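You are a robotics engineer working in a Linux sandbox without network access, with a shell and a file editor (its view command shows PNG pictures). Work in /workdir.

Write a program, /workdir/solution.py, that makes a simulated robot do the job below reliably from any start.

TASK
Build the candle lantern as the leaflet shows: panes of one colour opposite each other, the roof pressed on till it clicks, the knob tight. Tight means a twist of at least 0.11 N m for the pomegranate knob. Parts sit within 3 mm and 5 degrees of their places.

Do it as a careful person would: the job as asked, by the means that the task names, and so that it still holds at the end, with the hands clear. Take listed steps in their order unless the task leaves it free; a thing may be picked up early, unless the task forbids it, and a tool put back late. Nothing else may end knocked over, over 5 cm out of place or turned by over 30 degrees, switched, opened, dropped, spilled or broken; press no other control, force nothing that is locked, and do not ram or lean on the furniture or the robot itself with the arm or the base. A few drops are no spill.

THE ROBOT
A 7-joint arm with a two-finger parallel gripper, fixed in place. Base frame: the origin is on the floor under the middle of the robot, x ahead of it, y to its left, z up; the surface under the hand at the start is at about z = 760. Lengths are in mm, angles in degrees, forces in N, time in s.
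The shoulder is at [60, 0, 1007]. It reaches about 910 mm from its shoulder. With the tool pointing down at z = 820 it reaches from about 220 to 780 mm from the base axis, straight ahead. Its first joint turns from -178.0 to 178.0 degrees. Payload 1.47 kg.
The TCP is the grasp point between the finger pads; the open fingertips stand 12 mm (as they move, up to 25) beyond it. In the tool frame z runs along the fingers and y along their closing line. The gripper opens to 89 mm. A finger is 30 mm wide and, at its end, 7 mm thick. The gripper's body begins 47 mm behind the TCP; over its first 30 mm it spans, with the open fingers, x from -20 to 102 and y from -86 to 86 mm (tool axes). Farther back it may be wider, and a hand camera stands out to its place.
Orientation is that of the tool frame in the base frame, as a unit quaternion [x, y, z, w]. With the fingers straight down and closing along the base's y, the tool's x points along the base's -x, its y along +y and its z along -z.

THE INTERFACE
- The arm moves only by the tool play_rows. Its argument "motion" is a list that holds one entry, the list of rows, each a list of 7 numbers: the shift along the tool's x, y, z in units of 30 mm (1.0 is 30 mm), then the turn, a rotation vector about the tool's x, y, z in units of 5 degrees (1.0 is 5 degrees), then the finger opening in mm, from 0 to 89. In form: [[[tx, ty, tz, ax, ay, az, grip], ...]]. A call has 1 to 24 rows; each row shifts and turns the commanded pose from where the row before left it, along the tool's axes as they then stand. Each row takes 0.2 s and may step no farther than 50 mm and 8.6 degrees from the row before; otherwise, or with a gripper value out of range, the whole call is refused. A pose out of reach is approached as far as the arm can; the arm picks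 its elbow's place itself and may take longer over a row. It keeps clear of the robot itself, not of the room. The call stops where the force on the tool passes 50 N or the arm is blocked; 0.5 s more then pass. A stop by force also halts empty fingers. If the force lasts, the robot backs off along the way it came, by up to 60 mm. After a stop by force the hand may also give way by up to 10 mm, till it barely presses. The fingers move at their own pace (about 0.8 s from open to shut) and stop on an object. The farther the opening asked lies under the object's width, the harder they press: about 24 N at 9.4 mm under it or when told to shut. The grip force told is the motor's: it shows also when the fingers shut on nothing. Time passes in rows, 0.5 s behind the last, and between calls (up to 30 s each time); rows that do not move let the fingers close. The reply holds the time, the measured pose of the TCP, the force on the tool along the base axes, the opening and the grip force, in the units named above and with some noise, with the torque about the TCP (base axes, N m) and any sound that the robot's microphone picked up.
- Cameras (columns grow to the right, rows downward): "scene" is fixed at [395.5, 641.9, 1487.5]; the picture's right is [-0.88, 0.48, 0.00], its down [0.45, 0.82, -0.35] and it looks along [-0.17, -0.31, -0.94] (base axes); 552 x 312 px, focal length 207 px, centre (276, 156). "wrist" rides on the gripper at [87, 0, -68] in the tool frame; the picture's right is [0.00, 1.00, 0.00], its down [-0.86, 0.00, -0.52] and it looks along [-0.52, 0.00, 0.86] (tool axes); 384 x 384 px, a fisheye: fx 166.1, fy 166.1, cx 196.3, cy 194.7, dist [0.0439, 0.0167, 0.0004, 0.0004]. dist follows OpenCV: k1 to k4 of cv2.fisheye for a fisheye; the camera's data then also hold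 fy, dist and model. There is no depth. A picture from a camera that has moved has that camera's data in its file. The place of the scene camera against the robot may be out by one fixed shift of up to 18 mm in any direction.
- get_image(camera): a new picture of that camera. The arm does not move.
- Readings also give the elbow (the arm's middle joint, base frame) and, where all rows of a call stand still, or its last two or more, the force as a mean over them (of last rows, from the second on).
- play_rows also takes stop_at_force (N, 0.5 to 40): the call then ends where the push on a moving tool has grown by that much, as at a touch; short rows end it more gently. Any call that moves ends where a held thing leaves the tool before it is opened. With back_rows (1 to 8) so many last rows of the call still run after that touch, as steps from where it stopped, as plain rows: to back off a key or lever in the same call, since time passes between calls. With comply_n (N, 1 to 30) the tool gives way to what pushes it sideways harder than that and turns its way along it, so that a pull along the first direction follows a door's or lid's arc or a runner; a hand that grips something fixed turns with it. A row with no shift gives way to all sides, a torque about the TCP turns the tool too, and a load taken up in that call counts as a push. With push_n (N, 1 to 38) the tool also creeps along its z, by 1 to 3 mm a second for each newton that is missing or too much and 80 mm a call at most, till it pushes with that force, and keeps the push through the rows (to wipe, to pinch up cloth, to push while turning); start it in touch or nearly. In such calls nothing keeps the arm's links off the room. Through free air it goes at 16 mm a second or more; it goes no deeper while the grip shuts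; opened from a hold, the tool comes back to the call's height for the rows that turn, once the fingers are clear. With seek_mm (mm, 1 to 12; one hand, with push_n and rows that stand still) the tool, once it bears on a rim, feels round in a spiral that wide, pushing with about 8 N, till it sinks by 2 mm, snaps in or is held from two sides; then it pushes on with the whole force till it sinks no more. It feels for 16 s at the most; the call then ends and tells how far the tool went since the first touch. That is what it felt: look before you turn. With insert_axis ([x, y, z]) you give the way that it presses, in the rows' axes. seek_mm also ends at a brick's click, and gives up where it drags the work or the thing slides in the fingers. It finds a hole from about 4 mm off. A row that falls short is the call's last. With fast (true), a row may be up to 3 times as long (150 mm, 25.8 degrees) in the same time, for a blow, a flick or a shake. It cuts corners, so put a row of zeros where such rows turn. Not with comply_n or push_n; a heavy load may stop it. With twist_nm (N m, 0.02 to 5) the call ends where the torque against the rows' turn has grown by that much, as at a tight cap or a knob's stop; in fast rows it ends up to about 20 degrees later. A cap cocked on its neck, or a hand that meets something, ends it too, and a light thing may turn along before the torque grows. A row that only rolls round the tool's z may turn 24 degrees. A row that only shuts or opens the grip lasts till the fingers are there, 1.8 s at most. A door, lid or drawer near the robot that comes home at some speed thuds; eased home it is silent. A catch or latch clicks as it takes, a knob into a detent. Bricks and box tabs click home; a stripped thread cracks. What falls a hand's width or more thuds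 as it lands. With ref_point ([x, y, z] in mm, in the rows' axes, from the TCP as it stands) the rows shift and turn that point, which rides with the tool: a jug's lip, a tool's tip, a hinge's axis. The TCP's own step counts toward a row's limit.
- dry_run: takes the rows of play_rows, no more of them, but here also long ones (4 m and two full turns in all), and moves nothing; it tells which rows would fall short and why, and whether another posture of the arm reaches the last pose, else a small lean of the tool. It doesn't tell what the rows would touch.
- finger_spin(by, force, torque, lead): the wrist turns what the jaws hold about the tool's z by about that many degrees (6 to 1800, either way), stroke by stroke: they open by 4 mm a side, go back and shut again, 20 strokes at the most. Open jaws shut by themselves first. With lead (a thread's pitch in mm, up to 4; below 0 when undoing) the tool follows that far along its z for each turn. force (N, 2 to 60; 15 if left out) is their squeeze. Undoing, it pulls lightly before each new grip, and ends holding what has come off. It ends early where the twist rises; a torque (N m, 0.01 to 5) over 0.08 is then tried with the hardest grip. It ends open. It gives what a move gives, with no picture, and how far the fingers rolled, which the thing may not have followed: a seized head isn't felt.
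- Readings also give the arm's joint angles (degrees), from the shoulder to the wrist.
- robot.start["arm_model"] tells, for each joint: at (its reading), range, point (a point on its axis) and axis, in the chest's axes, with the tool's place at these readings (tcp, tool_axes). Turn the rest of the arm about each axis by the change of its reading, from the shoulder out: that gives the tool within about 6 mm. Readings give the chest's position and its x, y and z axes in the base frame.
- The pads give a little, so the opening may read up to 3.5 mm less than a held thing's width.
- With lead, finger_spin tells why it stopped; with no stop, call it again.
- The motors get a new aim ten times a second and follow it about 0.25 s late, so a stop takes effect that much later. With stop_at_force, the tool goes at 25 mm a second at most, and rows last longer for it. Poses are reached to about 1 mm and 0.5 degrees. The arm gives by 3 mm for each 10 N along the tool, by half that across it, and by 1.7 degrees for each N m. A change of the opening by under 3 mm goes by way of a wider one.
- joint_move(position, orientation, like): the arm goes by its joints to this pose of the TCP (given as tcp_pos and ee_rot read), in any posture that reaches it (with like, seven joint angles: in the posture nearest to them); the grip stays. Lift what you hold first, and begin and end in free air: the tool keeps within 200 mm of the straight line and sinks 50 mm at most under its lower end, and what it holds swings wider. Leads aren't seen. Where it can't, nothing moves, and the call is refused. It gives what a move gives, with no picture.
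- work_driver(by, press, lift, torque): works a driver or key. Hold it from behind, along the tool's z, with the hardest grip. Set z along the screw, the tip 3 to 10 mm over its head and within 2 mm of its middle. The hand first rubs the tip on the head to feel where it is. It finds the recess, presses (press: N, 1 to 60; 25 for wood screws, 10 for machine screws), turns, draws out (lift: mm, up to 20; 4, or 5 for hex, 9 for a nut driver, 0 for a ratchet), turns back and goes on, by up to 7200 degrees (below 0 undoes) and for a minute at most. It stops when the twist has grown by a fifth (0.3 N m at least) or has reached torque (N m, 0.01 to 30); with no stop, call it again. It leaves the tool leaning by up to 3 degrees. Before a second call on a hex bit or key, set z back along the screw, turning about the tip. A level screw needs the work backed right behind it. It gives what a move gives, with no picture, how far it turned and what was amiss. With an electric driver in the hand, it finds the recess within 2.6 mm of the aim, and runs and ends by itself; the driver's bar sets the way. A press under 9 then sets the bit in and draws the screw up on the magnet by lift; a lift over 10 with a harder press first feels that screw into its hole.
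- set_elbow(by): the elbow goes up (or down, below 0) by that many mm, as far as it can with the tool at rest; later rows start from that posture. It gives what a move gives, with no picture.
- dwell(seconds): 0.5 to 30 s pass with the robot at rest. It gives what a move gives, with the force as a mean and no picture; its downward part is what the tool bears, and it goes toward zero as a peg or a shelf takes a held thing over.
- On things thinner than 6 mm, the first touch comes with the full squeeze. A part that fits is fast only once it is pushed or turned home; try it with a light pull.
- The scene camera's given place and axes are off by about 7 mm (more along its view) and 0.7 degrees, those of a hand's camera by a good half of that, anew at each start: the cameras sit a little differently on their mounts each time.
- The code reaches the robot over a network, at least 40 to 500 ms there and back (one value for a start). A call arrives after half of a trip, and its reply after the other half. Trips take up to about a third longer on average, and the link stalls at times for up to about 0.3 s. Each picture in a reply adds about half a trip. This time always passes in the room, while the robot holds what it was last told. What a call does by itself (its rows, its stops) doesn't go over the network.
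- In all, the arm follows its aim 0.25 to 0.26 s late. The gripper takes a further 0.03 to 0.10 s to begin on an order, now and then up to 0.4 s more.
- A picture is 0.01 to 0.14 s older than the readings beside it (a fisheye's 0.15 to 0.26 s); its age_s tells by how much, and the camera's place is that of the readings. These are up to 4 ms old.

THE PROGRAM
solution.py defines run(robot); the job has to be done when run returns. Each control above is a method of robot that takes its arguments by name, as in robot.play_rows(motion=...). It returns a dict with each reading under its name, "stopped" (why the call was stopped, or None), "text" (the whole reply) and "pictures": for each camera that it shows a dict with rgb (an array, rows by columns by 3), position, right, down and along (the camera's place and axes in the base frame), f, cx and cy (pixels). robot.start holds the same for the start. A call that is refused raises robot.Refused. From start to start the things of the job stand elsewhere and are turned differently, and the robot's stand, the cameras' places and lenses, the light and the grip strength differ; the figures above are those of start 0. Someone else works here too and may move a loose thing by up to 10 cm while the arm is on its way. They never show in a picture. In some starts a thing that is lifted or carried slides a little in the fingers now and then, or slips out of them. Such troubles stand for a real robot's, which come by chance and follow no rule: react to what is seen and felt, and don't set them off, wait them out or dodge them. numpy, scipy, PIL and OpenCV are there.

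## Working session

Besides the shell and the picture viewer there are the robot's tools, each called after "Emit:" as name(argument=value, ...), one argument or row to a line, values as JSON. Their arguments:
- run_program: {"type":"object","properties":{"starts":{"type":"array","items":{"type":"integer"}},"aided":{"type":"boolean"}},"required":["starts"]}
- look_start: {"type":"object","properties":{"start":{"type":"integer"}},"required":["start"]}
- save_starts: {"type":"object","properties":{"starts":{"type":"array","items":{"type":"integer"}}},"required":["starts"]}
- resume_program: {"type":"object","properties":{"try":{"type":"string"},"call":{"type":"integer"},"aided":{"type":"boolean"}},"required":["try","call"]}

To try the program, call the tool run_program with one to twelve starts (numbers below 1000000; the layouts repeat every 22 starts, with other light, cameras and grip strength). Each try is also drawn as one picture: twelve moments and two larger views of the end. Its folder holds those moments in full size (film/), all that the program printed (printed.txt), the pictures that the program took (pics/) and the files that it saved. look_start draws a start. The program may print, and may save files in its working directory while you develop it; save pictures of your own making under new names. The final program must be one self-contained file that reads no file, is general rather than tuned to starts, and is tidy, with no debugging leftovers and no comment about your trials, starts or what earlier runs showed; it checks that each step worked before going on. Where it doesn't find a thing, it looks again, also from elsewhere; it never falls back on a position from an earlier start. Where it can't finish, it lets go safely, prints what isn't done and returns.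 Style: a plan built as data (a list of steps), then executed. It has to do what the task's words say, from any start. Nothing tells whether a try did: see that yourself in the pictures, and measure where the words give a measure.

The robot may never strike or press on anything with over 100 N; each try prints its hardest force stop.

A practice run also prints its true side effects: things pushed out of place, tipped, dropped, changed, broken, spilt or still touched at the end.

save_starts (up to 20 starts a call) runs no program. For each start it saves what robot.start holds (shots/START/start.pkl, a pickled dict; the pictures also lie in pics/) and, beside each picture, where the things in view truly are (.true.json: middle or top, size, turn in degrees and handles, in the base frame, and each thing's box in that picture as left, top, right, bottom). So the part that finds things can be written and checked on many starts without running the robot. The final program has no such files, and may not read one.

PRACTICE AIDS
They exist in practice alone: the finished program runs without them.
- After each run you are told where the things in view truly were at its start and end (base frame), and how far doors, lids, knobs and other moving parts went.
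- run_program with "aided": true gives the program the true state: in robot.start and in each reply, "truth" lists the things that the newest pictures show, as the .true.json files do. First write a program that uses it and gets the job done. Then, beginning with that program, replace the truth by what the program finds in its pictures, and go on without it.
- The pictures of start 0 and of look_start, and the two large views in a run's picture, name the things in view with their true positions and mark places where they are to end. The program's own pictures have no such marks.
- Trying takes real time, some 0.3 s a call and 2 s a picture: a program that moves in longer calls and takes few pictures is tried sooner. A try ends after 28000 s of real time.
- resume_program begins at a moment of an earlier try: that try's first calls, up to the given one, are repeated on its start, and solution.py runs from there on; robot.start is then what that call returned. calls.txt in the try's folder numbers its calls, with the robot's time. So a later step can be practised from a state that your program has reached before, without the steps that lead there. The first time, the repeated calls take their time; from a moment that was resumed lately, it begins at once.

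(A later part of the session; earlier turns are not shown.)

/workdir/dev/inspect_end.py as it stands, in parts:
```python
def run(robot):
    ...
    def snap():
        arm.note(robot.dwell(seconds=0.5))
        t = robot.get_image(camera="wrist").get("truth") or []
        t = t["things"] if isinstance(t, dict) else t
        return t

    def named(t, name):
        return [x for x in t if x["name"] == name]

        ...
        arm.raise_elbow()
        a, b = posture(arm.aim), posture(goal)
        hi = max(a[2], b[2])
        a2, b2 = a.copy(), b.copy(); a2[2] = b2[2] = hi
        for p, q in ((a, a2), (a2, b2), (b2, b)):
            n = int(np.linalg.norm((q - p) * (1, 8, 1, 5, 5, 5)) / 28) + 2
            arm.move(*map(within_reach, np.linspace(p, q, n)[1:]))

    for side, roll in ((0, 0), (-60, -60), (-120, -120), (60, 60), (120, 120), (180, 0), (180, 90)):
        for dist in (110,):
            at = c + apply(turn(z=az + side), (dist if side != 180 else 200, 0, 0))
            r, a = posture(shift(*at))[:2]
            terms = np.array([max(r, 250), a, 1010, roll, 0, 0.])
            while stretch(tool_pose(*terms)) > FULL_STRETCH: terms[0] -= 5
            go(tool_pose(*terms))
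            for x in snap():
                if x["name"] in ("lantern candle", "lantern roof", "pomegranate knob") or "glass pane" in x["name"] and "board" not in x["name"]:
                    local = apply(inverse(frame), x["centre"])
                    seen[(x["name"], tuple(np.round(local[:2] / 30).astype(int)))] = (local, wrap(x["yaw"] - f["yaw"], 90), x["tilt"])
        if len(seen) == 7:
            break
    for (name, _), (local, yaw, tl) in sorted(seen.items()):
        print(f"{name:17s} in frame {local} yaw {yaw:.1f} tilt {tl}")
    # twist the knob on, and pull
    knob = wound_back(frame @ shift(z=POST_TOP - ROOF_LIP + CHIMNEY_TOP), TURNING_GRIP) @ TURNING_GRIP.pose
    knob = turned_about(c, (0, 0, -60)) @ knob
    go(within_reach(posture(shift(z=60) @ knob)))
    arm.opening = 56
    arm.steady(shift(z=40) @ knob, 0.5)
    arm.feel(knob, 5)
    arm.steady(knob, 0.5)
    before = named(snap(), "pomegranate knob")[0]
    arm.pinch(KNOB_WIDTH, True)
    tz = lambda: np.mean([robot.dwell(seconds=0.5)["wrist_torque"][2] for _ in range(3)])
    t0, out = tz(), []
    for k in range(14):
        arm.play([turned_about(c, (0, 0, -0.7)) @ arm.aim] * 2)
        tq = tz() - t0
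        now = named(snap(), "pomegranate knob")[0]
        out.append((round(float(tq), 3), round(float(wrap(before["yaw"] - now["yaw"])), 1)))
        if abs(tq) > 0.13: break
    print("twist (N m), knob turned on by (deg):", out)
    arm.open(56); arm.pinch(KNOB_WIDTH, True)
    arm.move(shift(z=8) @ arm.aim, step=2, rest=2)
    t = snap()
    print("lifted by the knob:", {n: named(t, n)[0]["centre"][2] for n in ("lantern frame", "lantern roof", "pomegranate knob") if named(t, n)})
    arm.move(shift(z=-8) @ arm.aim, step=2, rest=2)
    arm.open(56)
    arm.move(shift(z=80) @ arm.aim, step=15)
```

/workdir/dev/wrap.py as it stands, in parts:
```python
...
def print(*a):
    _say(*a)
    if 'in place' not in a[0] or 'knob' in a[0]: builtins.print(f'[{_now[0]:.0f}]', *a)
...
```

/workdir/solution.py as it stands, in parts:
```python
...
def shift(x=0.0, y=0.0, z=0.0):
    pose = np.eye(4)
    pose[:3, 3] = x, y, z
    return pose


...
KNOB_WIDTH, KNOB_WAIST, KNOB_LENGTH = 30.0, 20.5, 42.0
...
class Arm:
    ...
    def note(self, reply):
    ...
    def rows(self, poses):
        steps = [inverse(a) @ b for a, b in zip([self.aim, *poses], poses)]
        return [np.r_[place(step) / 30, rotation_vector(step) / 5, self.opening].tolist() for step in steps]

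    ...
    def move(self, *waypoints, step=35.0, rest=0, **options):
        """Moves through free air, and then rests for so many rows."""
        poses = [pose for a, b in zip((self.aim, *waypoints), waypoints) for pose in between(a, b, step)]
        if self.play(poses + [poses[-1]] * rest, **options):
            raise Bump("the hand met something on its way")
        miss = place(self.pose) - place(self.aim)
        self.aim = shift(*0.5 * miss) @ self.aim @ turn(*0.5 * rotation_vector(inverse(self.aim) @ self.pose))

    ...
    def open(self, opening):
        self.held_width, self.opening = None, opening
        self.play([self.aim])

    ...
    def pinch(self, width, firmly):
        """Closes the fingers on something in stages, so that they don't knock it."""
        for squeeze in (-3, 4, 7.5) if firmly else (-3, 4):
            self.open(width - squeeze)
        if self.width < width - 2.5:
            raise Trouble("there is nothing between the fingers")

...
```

View /workdir/dev/track273.png

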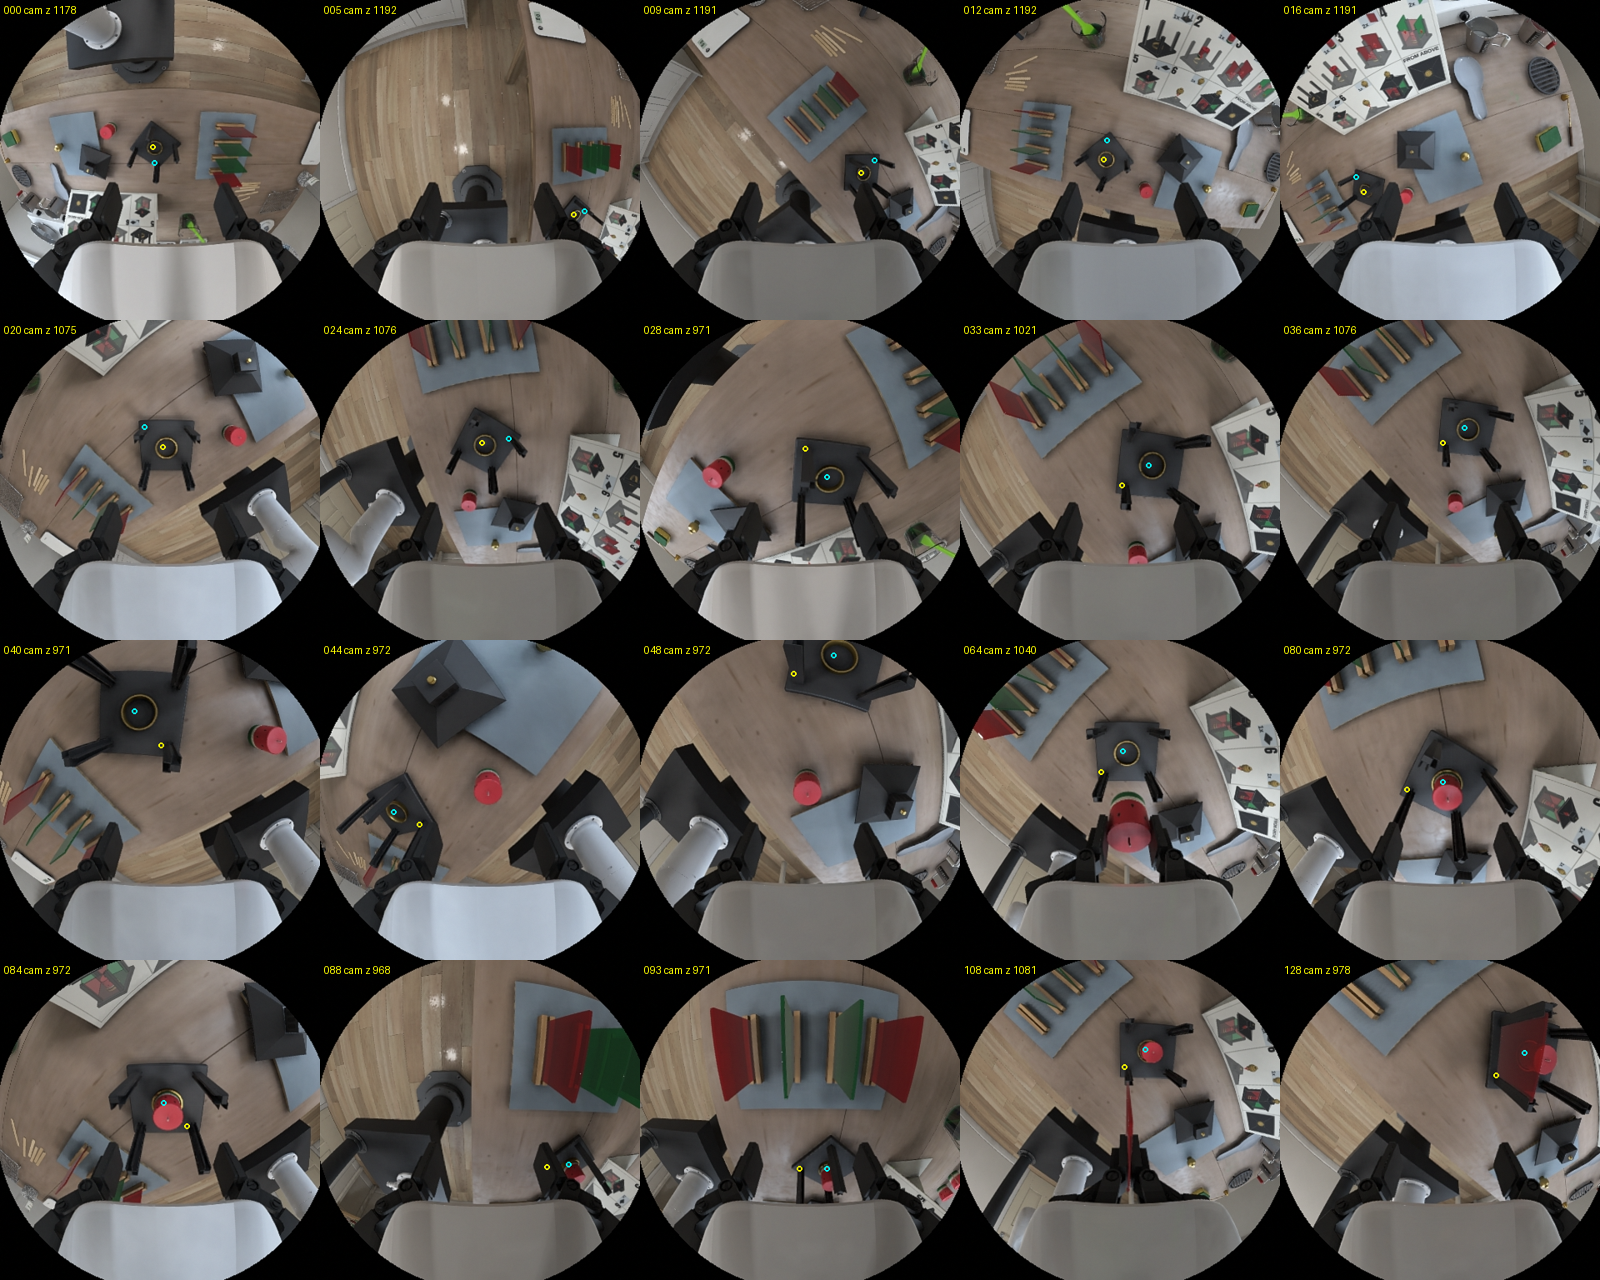

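Emit:
resume_program(
  try="048_start265",
  call=408,
  aided=true,
)

```text
start 265: the program ran to its end; ended at 760 s after 43 calls; force stops 0; side effects: none; picture: runs/049_start265/film.png
truly, at the start (base frame, mm): lantern frame middle [360.0, 464.0, 819.0], turned 113.0 degrees; lantern candle middle [353.0, 290.0, 786.0], turned -113.0 degrees; red glass pane middle [112.0, 543.0, 821.0], turned -49.0 degrees; green glass pane middle [156.0, 581.0, 821.0], turned -49.0 degrees; red glass pane middle [243.0, 658.0, 821.0], turned -49.0 degrees; green glass pane middle [199.0, 620.0, 821.0], turned -49.0 degrees; lantern roof middle [562.0, 304.0, 802.0], turned 116.0 degrees; pomegranate knob middle [210.0, 346.0, 780.0], turned 80.0 degrees; glass pane board middle [177.0, 601.0, 773.0], turned -49.0 degrees
truly, at the end (base frame, mm): lantern frame middle [360.0, 464.0, 819.0], turned 113.0 degrees; lantern roof middle [360.0, 464.0, 904.0], turned 113.0 degrees; pomegranate knob middle [360.0, 464.0, 950.0], turned 68.0 degrees; glass pane board middle [177.0, 601.0, 773.0], turned -49.0 degrees; lantern leaflet middle [702.0, 517.0, 893.0], turned -48.0 degrees; lantern roof board middle [559.0, 226.0, 764.0], turned -50.0 degrees; silicone spatula middle [496.0, 843.0, 854.0], turned 118.0 degrees
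green glass pane  in frame [ -0.2 -46.6  66. ] yaw 0.0 tilt 0
green glass pane  in frame [ 0.6 47.5 66. ] yaw 0.0 tilt 0
lantern candle    in frame [ 0.4  0.9 40. ] yaw 27.0 tilt 0
lantern roof      in frame [  0.  -0. 143.] yaw 0.0 tilt 0
pomegranate knob  in frame [  0.  -0. 189.] yaw -45.0 tilt 0
red glass pane    in frame [-47.1   1.5  66. ] yaw 0.0 tilt 0
red glass pane    in frame [47.5 -0.6 66. ] yaw 0.0 tilt 0
twist (N m), knob turned on by (deg): [(0.183, 0.0)]
lifted by the knob: {'lantern frame': 819.0, 'lantern roof': 910.0, 'pomegranate knob': 956.0}
```

```bash
cd /workdir && tail -20 runs/049_start265/calls.txt; grep -rn -i "pop\b\|pull" dev/NOTES* dev/*.md dev/*.txt 2>/dev/null | head -20; ls dev | head -120
python3 - <<'E'
s=open('/workdir/dev/inspect_end.py').read()
a=s.index('    before = named(snap(), "pomegranate knob")[0]')
new='''    arm.pinch(KNOB_WIDTH, True)

    def state(tag, reply=None):
        d = robot.dwell(seconds=1.0); arm.note(d)
        g = robot.get_image(camera="wrist")
        t = g.get("truth") or []
        t = t["things"] if isinstance(t, dict) else t
        z = {n.split()[-1]: named(t, n)[0]["centre"][2] for n in ("lantern frame", "lantern roof", "pomegranate knob") if named(t, n)}
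        print(tag, "tcp z %.2f" % d["tcp_pos"][2], "force", d["force"], z, "heard", [r.get("heard") for r in (reply or {}, d, g) if r.get("heard")], "width", d["gripper_width"])

    state("gripped")
    for k in range(24):
        goal = shift(z=0.4) @ arm.aim
        reply = robot.play_rows(motion=[arm.rows([goal, goal])]); arm.note(reply); arm.aim = goal
        state("up %.1f" % (0.4 * k + 0.4), reply)
    arm.move(shift(z=-9.6) @ arm.aim, step=2, rest=2)
    arm.open(56)
    arm.move(shift(z=80) @ arm.aim, step=15)
'''
s=s[:a]+new
b,c=s.index('    for side, roll in ((0, 0)'), s.index('    # twist the knob on')
s=s[:b]+s[c:]
open('/workdir/dev/pull_end.py','w').write(s)
E
cat dev/src/*.py dev/pull_end.py > solution.py && python3 -c "import solution" && echo built
```

```text
432 738.2 s play_rows
433 739.3 s dwell
434 740.3 s dwell
435 741.4 s dwell
436 743.1 s play_rows
437 744.2 s dwell
438 745.2 s dwell
439 746.3 s dwell
440 747.4 s dwell
441 747.4 s get_image
442 749.4 s play_rows
443 750.6 s play_rows
444 751.5 s play_rows
445 752.3 s play_rows
446 754.3 s play_rows
447 755.3 s dwell
448 755.4 s get_image
449 757.4 s play_rows
450 758.6 s play_rows
451 760.4 s play_rows
build.sh
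e1.py
e2.py
e3.py
e4.py
e5.py
e6.py
e7.py
ends.py
ends_041.png
ends_048.png
final_041.py
final_047.py
g1.py
g2.py
ib.sh
in_045.png
in_047.png
in_048.png
inject.py
inject_pane.py
inside.py
inspect_end.py
mont.py
o.png
pb.sh
src
src_034
src_045
sub.py
t1.py
t10.py
t11.py
t12.py
t13.py
t14.py
t15.py
t16.py
t17.py
t18.py
t19.py
t2.py
t20.py
t3.py
t4.py
t5.py
t6.py
t7.py
t8.py
t9.py
tools.py
track273.png
track273.py
v.png
v046.png
v240.png
v255.png
v_037_start37.png
v_037_start43.png
v_037_start47.png
vis0.py
wrap.py
x0.npy
x1.py
x2.py
x8.npy
x_head.py
x_reach.py
x_reach2.py
xa.py
xb.sh
xlib.py
built
```

Emit:
resume_program(
  try="048_start265",
  call=408,
  aided=true,
)

```text
start 265: the program ran to its end; ended at 804 s after 95 calls; force stops 0; side effects: none; picture: runs/050_start265/film.png
truly, at the start (base frame, mm): lantern frame middle [360.0, 464.0, 819.0], turned 113.0 degrees; lantern candle middle [353.0, 290.0, 786.0], turned -113.0 degrees; red glass pane middle [112.0, 543.0, 821.0], turned -49.0 degrees; green glass pane middle [156.0, 581.0, 821.0], turned -49.0 degrees; red glass pane middle [243.0, 658.0, 821.0], turned -49.0 degrees; green glass pane middle [199.0, 620.0, 821.0], turned -49.0 degrees; lantern roof middle [562.0, 304.0, 802.0], turned 116.0 degrees; pomegranate knob middle [210.0, 346.0, 780.0], turned 80.0 degrees; glass pane board middle [177.0, 601.0, 773.0], turned -49.0 degrees
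truly, at the end (base frame, mm): lantern frame middle [360.0, 464.0, 819.0], turned 113.0 degrees; lantern roof middle [360.0, 464.0, 904.0], turned 113.0 degrees; pomegranate knob middle [360.0, 464.0, 950.0], turned 68.0 degrees; glass pane board middle [177.0, 601.0, 773.0], turned -49.0 degrees; lantern leaflet middle [702.0, 517.0, 893.0], turned -48.0 degrees; lantern roof board middle [559.0, 226.0, 764.0], turned -50.0 degrees; silicone spatula middle [496.0, 843.0, 854.0], turned 118.0 degrees
: 903.0, 'knob': 949.0} heard [] width 29.4
up 1.2 tcp z 965.20 force [-2.1, -0.1, -0.2] {'frame': 819.0, 'roof': 903.0, 'knob': 949.0} heard [] width 29.4
up 1.6 tcp z 965.20 force [-2.4, -1.6, -1.9] {'frame': 819.0, 'roof': 903.0, 'knob': 949.0} heard [] width 29.4
up 2.0 tcp z 965.20 force [-2.7, -1.2, -1.3] {'frame': 819.0, 'roof': 903.0, 'knob': 949.0} heard [] width 29.4
up 2.4 tcp z 965.20 force [-3.1, -1.4, -4.0] {'frame': 819.0, 'roof': 903.0, 'knob': 949.0} heard [] width 29.4
up 2.8 tcp z 965.20 force [-3.0, -0.8, -2.9] {'frame': 819.0, 'roof': 903.0, 'knob': 949.0} heard [] width 29.4
up 3.2 tcp z 965.20 force [-2.9, 0.3, -3.4] {'frame': 819.0, 'roof': 903.0, 'knob': 949.0} heard [] width 29.4
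up 3.6 tcp z 965.20 force [-1.7, -0.3, -5.7] {'frame': 819.0, 'roof': 903.0, 'knob': 949.0} heard [] width 29.4
up 4.0 tcp z 965.20 force [-3.6, 0.2, -5.7] {'frame': 819.0, 'roof': 903.0, 'knob': 949.0} heard [] width 29.4
up 4.4 tcp z 968.80 force [-0.2, 1.0, -1.8] {'frame': 819.0, 'roof': 906.0, 'knob': 953.0} heard ['pop'] width 29.4
up 4.8 tcp z 968.80 force [-0.3, -0.3, -2.5] {'frame': 819.0, 'roof': 906.0, 'knob': 953.0} heard [] width 29.4
up 5.2 tcp z 968.70 force [0.0, -0.9, -2.8] {'frame': 819.0, 'roof': 907.0, 'knob': 953.0} heard [] width 29.4
up 5.6 tcp z 968.80 force [-0.9, -0.6, -1.6] {'frame': 819.0, 'roof': 907.0, 'knob': 953.0} heard [] width 29.4
up 6.0 tcp z 969.90 force [0.8, -0.5, -2.7] {'frame': 819.0, 'roof': 908.0, 'knob': 954.0} heard [] width 29.4
up 6.4 tcp z 969.90 force [-0.1, -0.4, -3.0] {'frame': 819.0, 'roof': 908.0, 'knob': 954.0} heard [] width 29.4
up 6.8 tcp z 970.60 force [0.4, -0.2, -2.1] {'frame': 819.0, 'roof': 908.0, 'knob': 955.0} heard [] width 29.4
up 7.2 tcp z 970.70 force [0.2, -0.1, -1.5] {'frame': 819.0, 'roof': 909.0, 'knob': 955.0} heard [] width 29.4
up 7.6 tcp z 971.60 force [-0.1, 0.2, -2.2] {'frame': 819.0, 'roof': 909.0, 'knob': 956.0} heard [] width 29.4
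up 8.0 tcp z 971.70 force [0.2, 0.1, -1.7] {'frame': 819.0, 'roof': 909.0, 'knob': 956.0} heard [] width 29.4
up 8.4 tcp z 971.70 force [0.1, 0.0, -2.4] {'frame': 819.0, 'roof': 909.0, 'knob': 956.0} heard [] width 29.4
up 8.8 tcp z 972.80 force [-0.9, 0.1, -2.3] {'frame': 819.0, 'roof': 911.0, 'knob': 957.0} heard [] width 29.4
up 9.2 tcp z 973.20 force [-0.1, -0.3, -3.3] {'frame': 819.0, 'roof': 911.0, 'knob': 957.0} heard [] width 29.4
up 9.6 tcp z 973.20 force [-1.1, -0.2, -3.3] {'frame': 819.0, 'roof': 911.0, 'knob': 957.0} heard [] width 29.4
```

```bash
cd /workdir && python3 - <<'E'
s=open('/workdir/dev/inspect_end.py').read()
a=s.index('    arm.open(56); arm.pinch(KNOB_WIDTH, True)')
s=s[:a]+'''    arm.open(56)
    arm.move(shift(z=80) @ arm.aim, step=15)
'''
open('/workdir/dev/twist_end.py','w').write(s)
E
cat dev/src/*.py dev/twist_end.py > solution.py && python3 -c "import solution" && echo built
```

```text
built
```

Emit:
resume_program(
  try="048_start273",
  call=414,
  aided=true,
)

```text
start 273: the program ran to its end; ended at 772 s after 42 calls; force stops 0; side effects: none; picture: runs/051_start273/film.png
truly, at the start (base frame, mm): lantern frame middle [443.0, 158.0, 819.0], turned 141.0 degrees; lantern candle middle [379.0, 12.0, 786.0], turned -69.0 degrees; red glass pane middle [363.0, 401.0, 821.0], turned -88.0 degrees; green glass pane middle [421.0, 404.0, 821.0], turned -88.0 degrees; red glass pane middle [537.0, 409.0, 821.0], turned -88.0 degrees; green glass pane middle [479.0, 406.0, 821.0], turned -88.0 degrees; lantern roof middle [504.0, -76.0, 802.0], turned 156.0 degrees; pomegranate knob middle [430.0, -211.0, 789.0], turned -29.0 degrees; glass pane board middle [450.0, 405.0, 773.0], turned -88.0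 degrees
truly, at the end (base frame, mm): lantern frame middle [504.0, 161.0, 819.0], turned 140.0 degrees; green glass pane middle [475.0, 125.0, 826.0], turned 140.0 degrees; lantern roof middle [504.0, 161.0, 903.0], turned -130.0 degrees; pomegranate knob middle [504.0, 161.0, 949.0], turned 25.0 degrees; glass pane board middle [450.0, 405.0, 773.0], turned -88.0 degrees; lantern leaflet middle [760.0, -50.0, 893.0], turned -90.0 degrees; lantern roof board middle [445.0, -140.0, 764.0], turned -90.0 degrees; silicone spatula middle [847.0, 345.0, 854.0], turned 73.0 degrees; glass measuring jug middle [848.0, 321.0, 809.0], turned -132.0 degrees
green glass pane  in frame [  0.2 -46.9  66. ] yaw 1.0 tilt 0
green glass pane  in frame [-0.9 46.2 66. ] yaw 0.0 tilt 0
lantern candle    in frame [ 0.  0. 40.] yaw 27.0 tilt 0
lantern roof      in frame [  0.   0. 143.] yaw 0.0 tilt 0
pomegranate knob  in frame [  0.   0. 189.] yaw -24.0 tilt 0
red glass pane    in frame [-46.9  -0.2  66. ] yaw 1.0 tilt 0
red glass pane    in frame [46.9  0.2 66. ] yaw 1.0 tilt 0
twist (N m), knob turned on by (deg): [(0.127, 0.0), (0.127, 0.0), (0.143, 1.0)]
```

Emit:
resume_program(
  try="048_start266",
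  call=426,
  aided=true,
)

```text
start 266: the program ran to its end; ended at 811 s after 37 calls; force stops 0; side effects: none; picture: runs/052_start266/film.png
truly, at the start (base frame, mm): lantern frame middle [278.0, 380.0, 819.0], turned -178.0 degrees; lantern candle middle [425.0, 340.0, 786.0], turned 102.0 degrees; red glass pane middle [80.0, 545.0, 821.0], turned -46.0 degrees; green glass pane middle [122.0, 585.0, 821.0], turned -46.0 degrees; red glass pane middle [205.0, 666.0, 821.0], turned -46.0 degrees; green glass pane middle [164.0, 626.0, 821.0], turned -46.0 degrees; lantern roof middle [491.0, 197.0, 802.0], turned -49.0 degrees; pomegranate knob middle [322.0, 241.0, 780.0], turned -158.0 degrees; lantern roof board middle [484.0, 216.0, 764.0], turned -45.0 degrees; spoon rest middle [739.0, 216.0, 774.0], turned 39.0 degrees; sponge middle [711.0, -109.0, 776.0]; lantern leaflet middle [643.0, 502.0, 893.0], turned -45.0 degrees
truly, at the end (base frame, mm): lantern frame middle [278.0, 380.0, 819.0], turned -178.0 degrees; red glass pane middle [230.0, 379.0, 826.0], turned -88.0 degrees; green glass pane middle [275.0, 427.0, 826.0], turned -178.0 degrees; lantern roof middle [278.0, 380.0, 903.0], turned 3.0 degrees; pomegranate knob middle [278.0, 380.0, 949.0], turned -95.0 degrees; glass pane board middle [143.0, 605.0, 773.0], turned -46.0 degrees; lantern roof board middle [484.0, 216.0, 764.0], turned -45.0 degrees; lantern leaflet middle [643.0, 502.0, 893.0], turned -45.0 degrees
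green glass pane  in frame [  1.4 -47.1  66. ] yaw 0.0 tilt 0
green glass pane  in frame [ 0.6 47.  66. ] yaw 0.0 tilt 0
lantern candle    in frame [ 1.  1. 40.] yaw -21.0 tilt 0
lantern roof      in frame [  0.  -0. 143.] yaw 1.0 tilt 0
pomegranate knob  in frame [  0.  -0. 189.] yaw -7.0 tilt 0
red glass pane    in frame [-47.   -0.4  66. ] yaw 0.0 tilt 0
red glass pane    in frame [48.  -0.7 66. ] yaw 0.0 tilt 0
twist (N m), knob turned on by (deg): [(0.223, 0.0)]
```

Emit:
resume_program(
  try="048_start270",
  call=444,
  aided=true,
)

```text
start 270: the program ran to its end; ended at 875 s after 35 calls; force stops 0; side effects: none; picture: runs/053_start270/film.png
truly, at the start (base frame, mm): lantern frame middle [325.0, 449.0, 819.0], turned -43.0 degrees; lantern candle middle [299.0, 200.0, 786.0], turned -97.0 degrees; red glass pane middle [46.0, 530.0, 821.0], turned -45.0 degrees; green glass pane middle [88.0, 571.0, 821.0], turned -45.0 degrees; red glass pane middle [170.0, 652.0, 821.0], turned -45.0 degrees; green glass pane middle [129.0, 612.0, 821.0], turned -45.0 degrees; lantern roof middle [524.0, 56.0, 793.0], turned -153.0 degrees; pomegranate knob middle [219.0, 372.0, 780.0], turned -106.0 degrees; lantern roof board middle [477.0, 306.0, 764.0], turned -45.0 degrees; lantern leaflet middle [634.0, 571.0, 893.0], turned -45.0 degrees; spoon rest middle [704.0, 251.0, 774.0], turned 39.0 degrees
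truly, at the end (base frame, mm): lantern frame middle [325.0, 449.0, 819.0], turned -43.0 degrees; green glass pane middle [293.0, 414.0, 826.0], turned -43.0 degrees; red glass pane middle [359.0, 418.0, 826.0], turned -133.0 degrees; lantern roof middle [325.0, 449.0, 903.0], turned -132.0 degrees; pomegranate knob middle [325.0, 449.0, 949.0], turned -90.0 degrees; lantern roof board middle [477.0, 306.0, 764.0], turned -45.0 degrees; glass pane board middle [108.0, 591.0, 773.0], turned -45.0 degrees; lantern leaflet middle [634.0, 571.0, 893.0], turned -45.0 degrees
truly, parts that move: left hot plate heat dial turns from 210 (shut) to 0 (open) degrees: 210 at the start, 210 to 210 on the way, 210 at the end
green glass pane  in frame [  0.5 -47.4  66. ] yaw 0.0 tilt 0
green glass pane  in frame [-0.5 47.4 66. ] yaw 1.0 tilt 0
lantern candle    in frame [-1.4  0.  40. ] yaw 37.0 tilt 0
lantern roof      in frame [  0.   0. 143.] yaw 1.0 tilt 0
pomegranate knob  in frame [  0.   0. 189.] yaw 43.0 tilt 0
red glass pane    in frame [-47.4  -0.5  66. ] yaw 0.0 tilt 0
red glass pane    in frame [46.   0.5 66. ] yaw 0.0 tilt 0
twist (N m), knob turned on by (deg): [(0.17, 1.0)]
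```

```bash
cd /workdir && cp dev/final_047.py solution.py && md5sum solution.py
```

```text
84e61637cd41125c4991776839c2a616  solution.py
```

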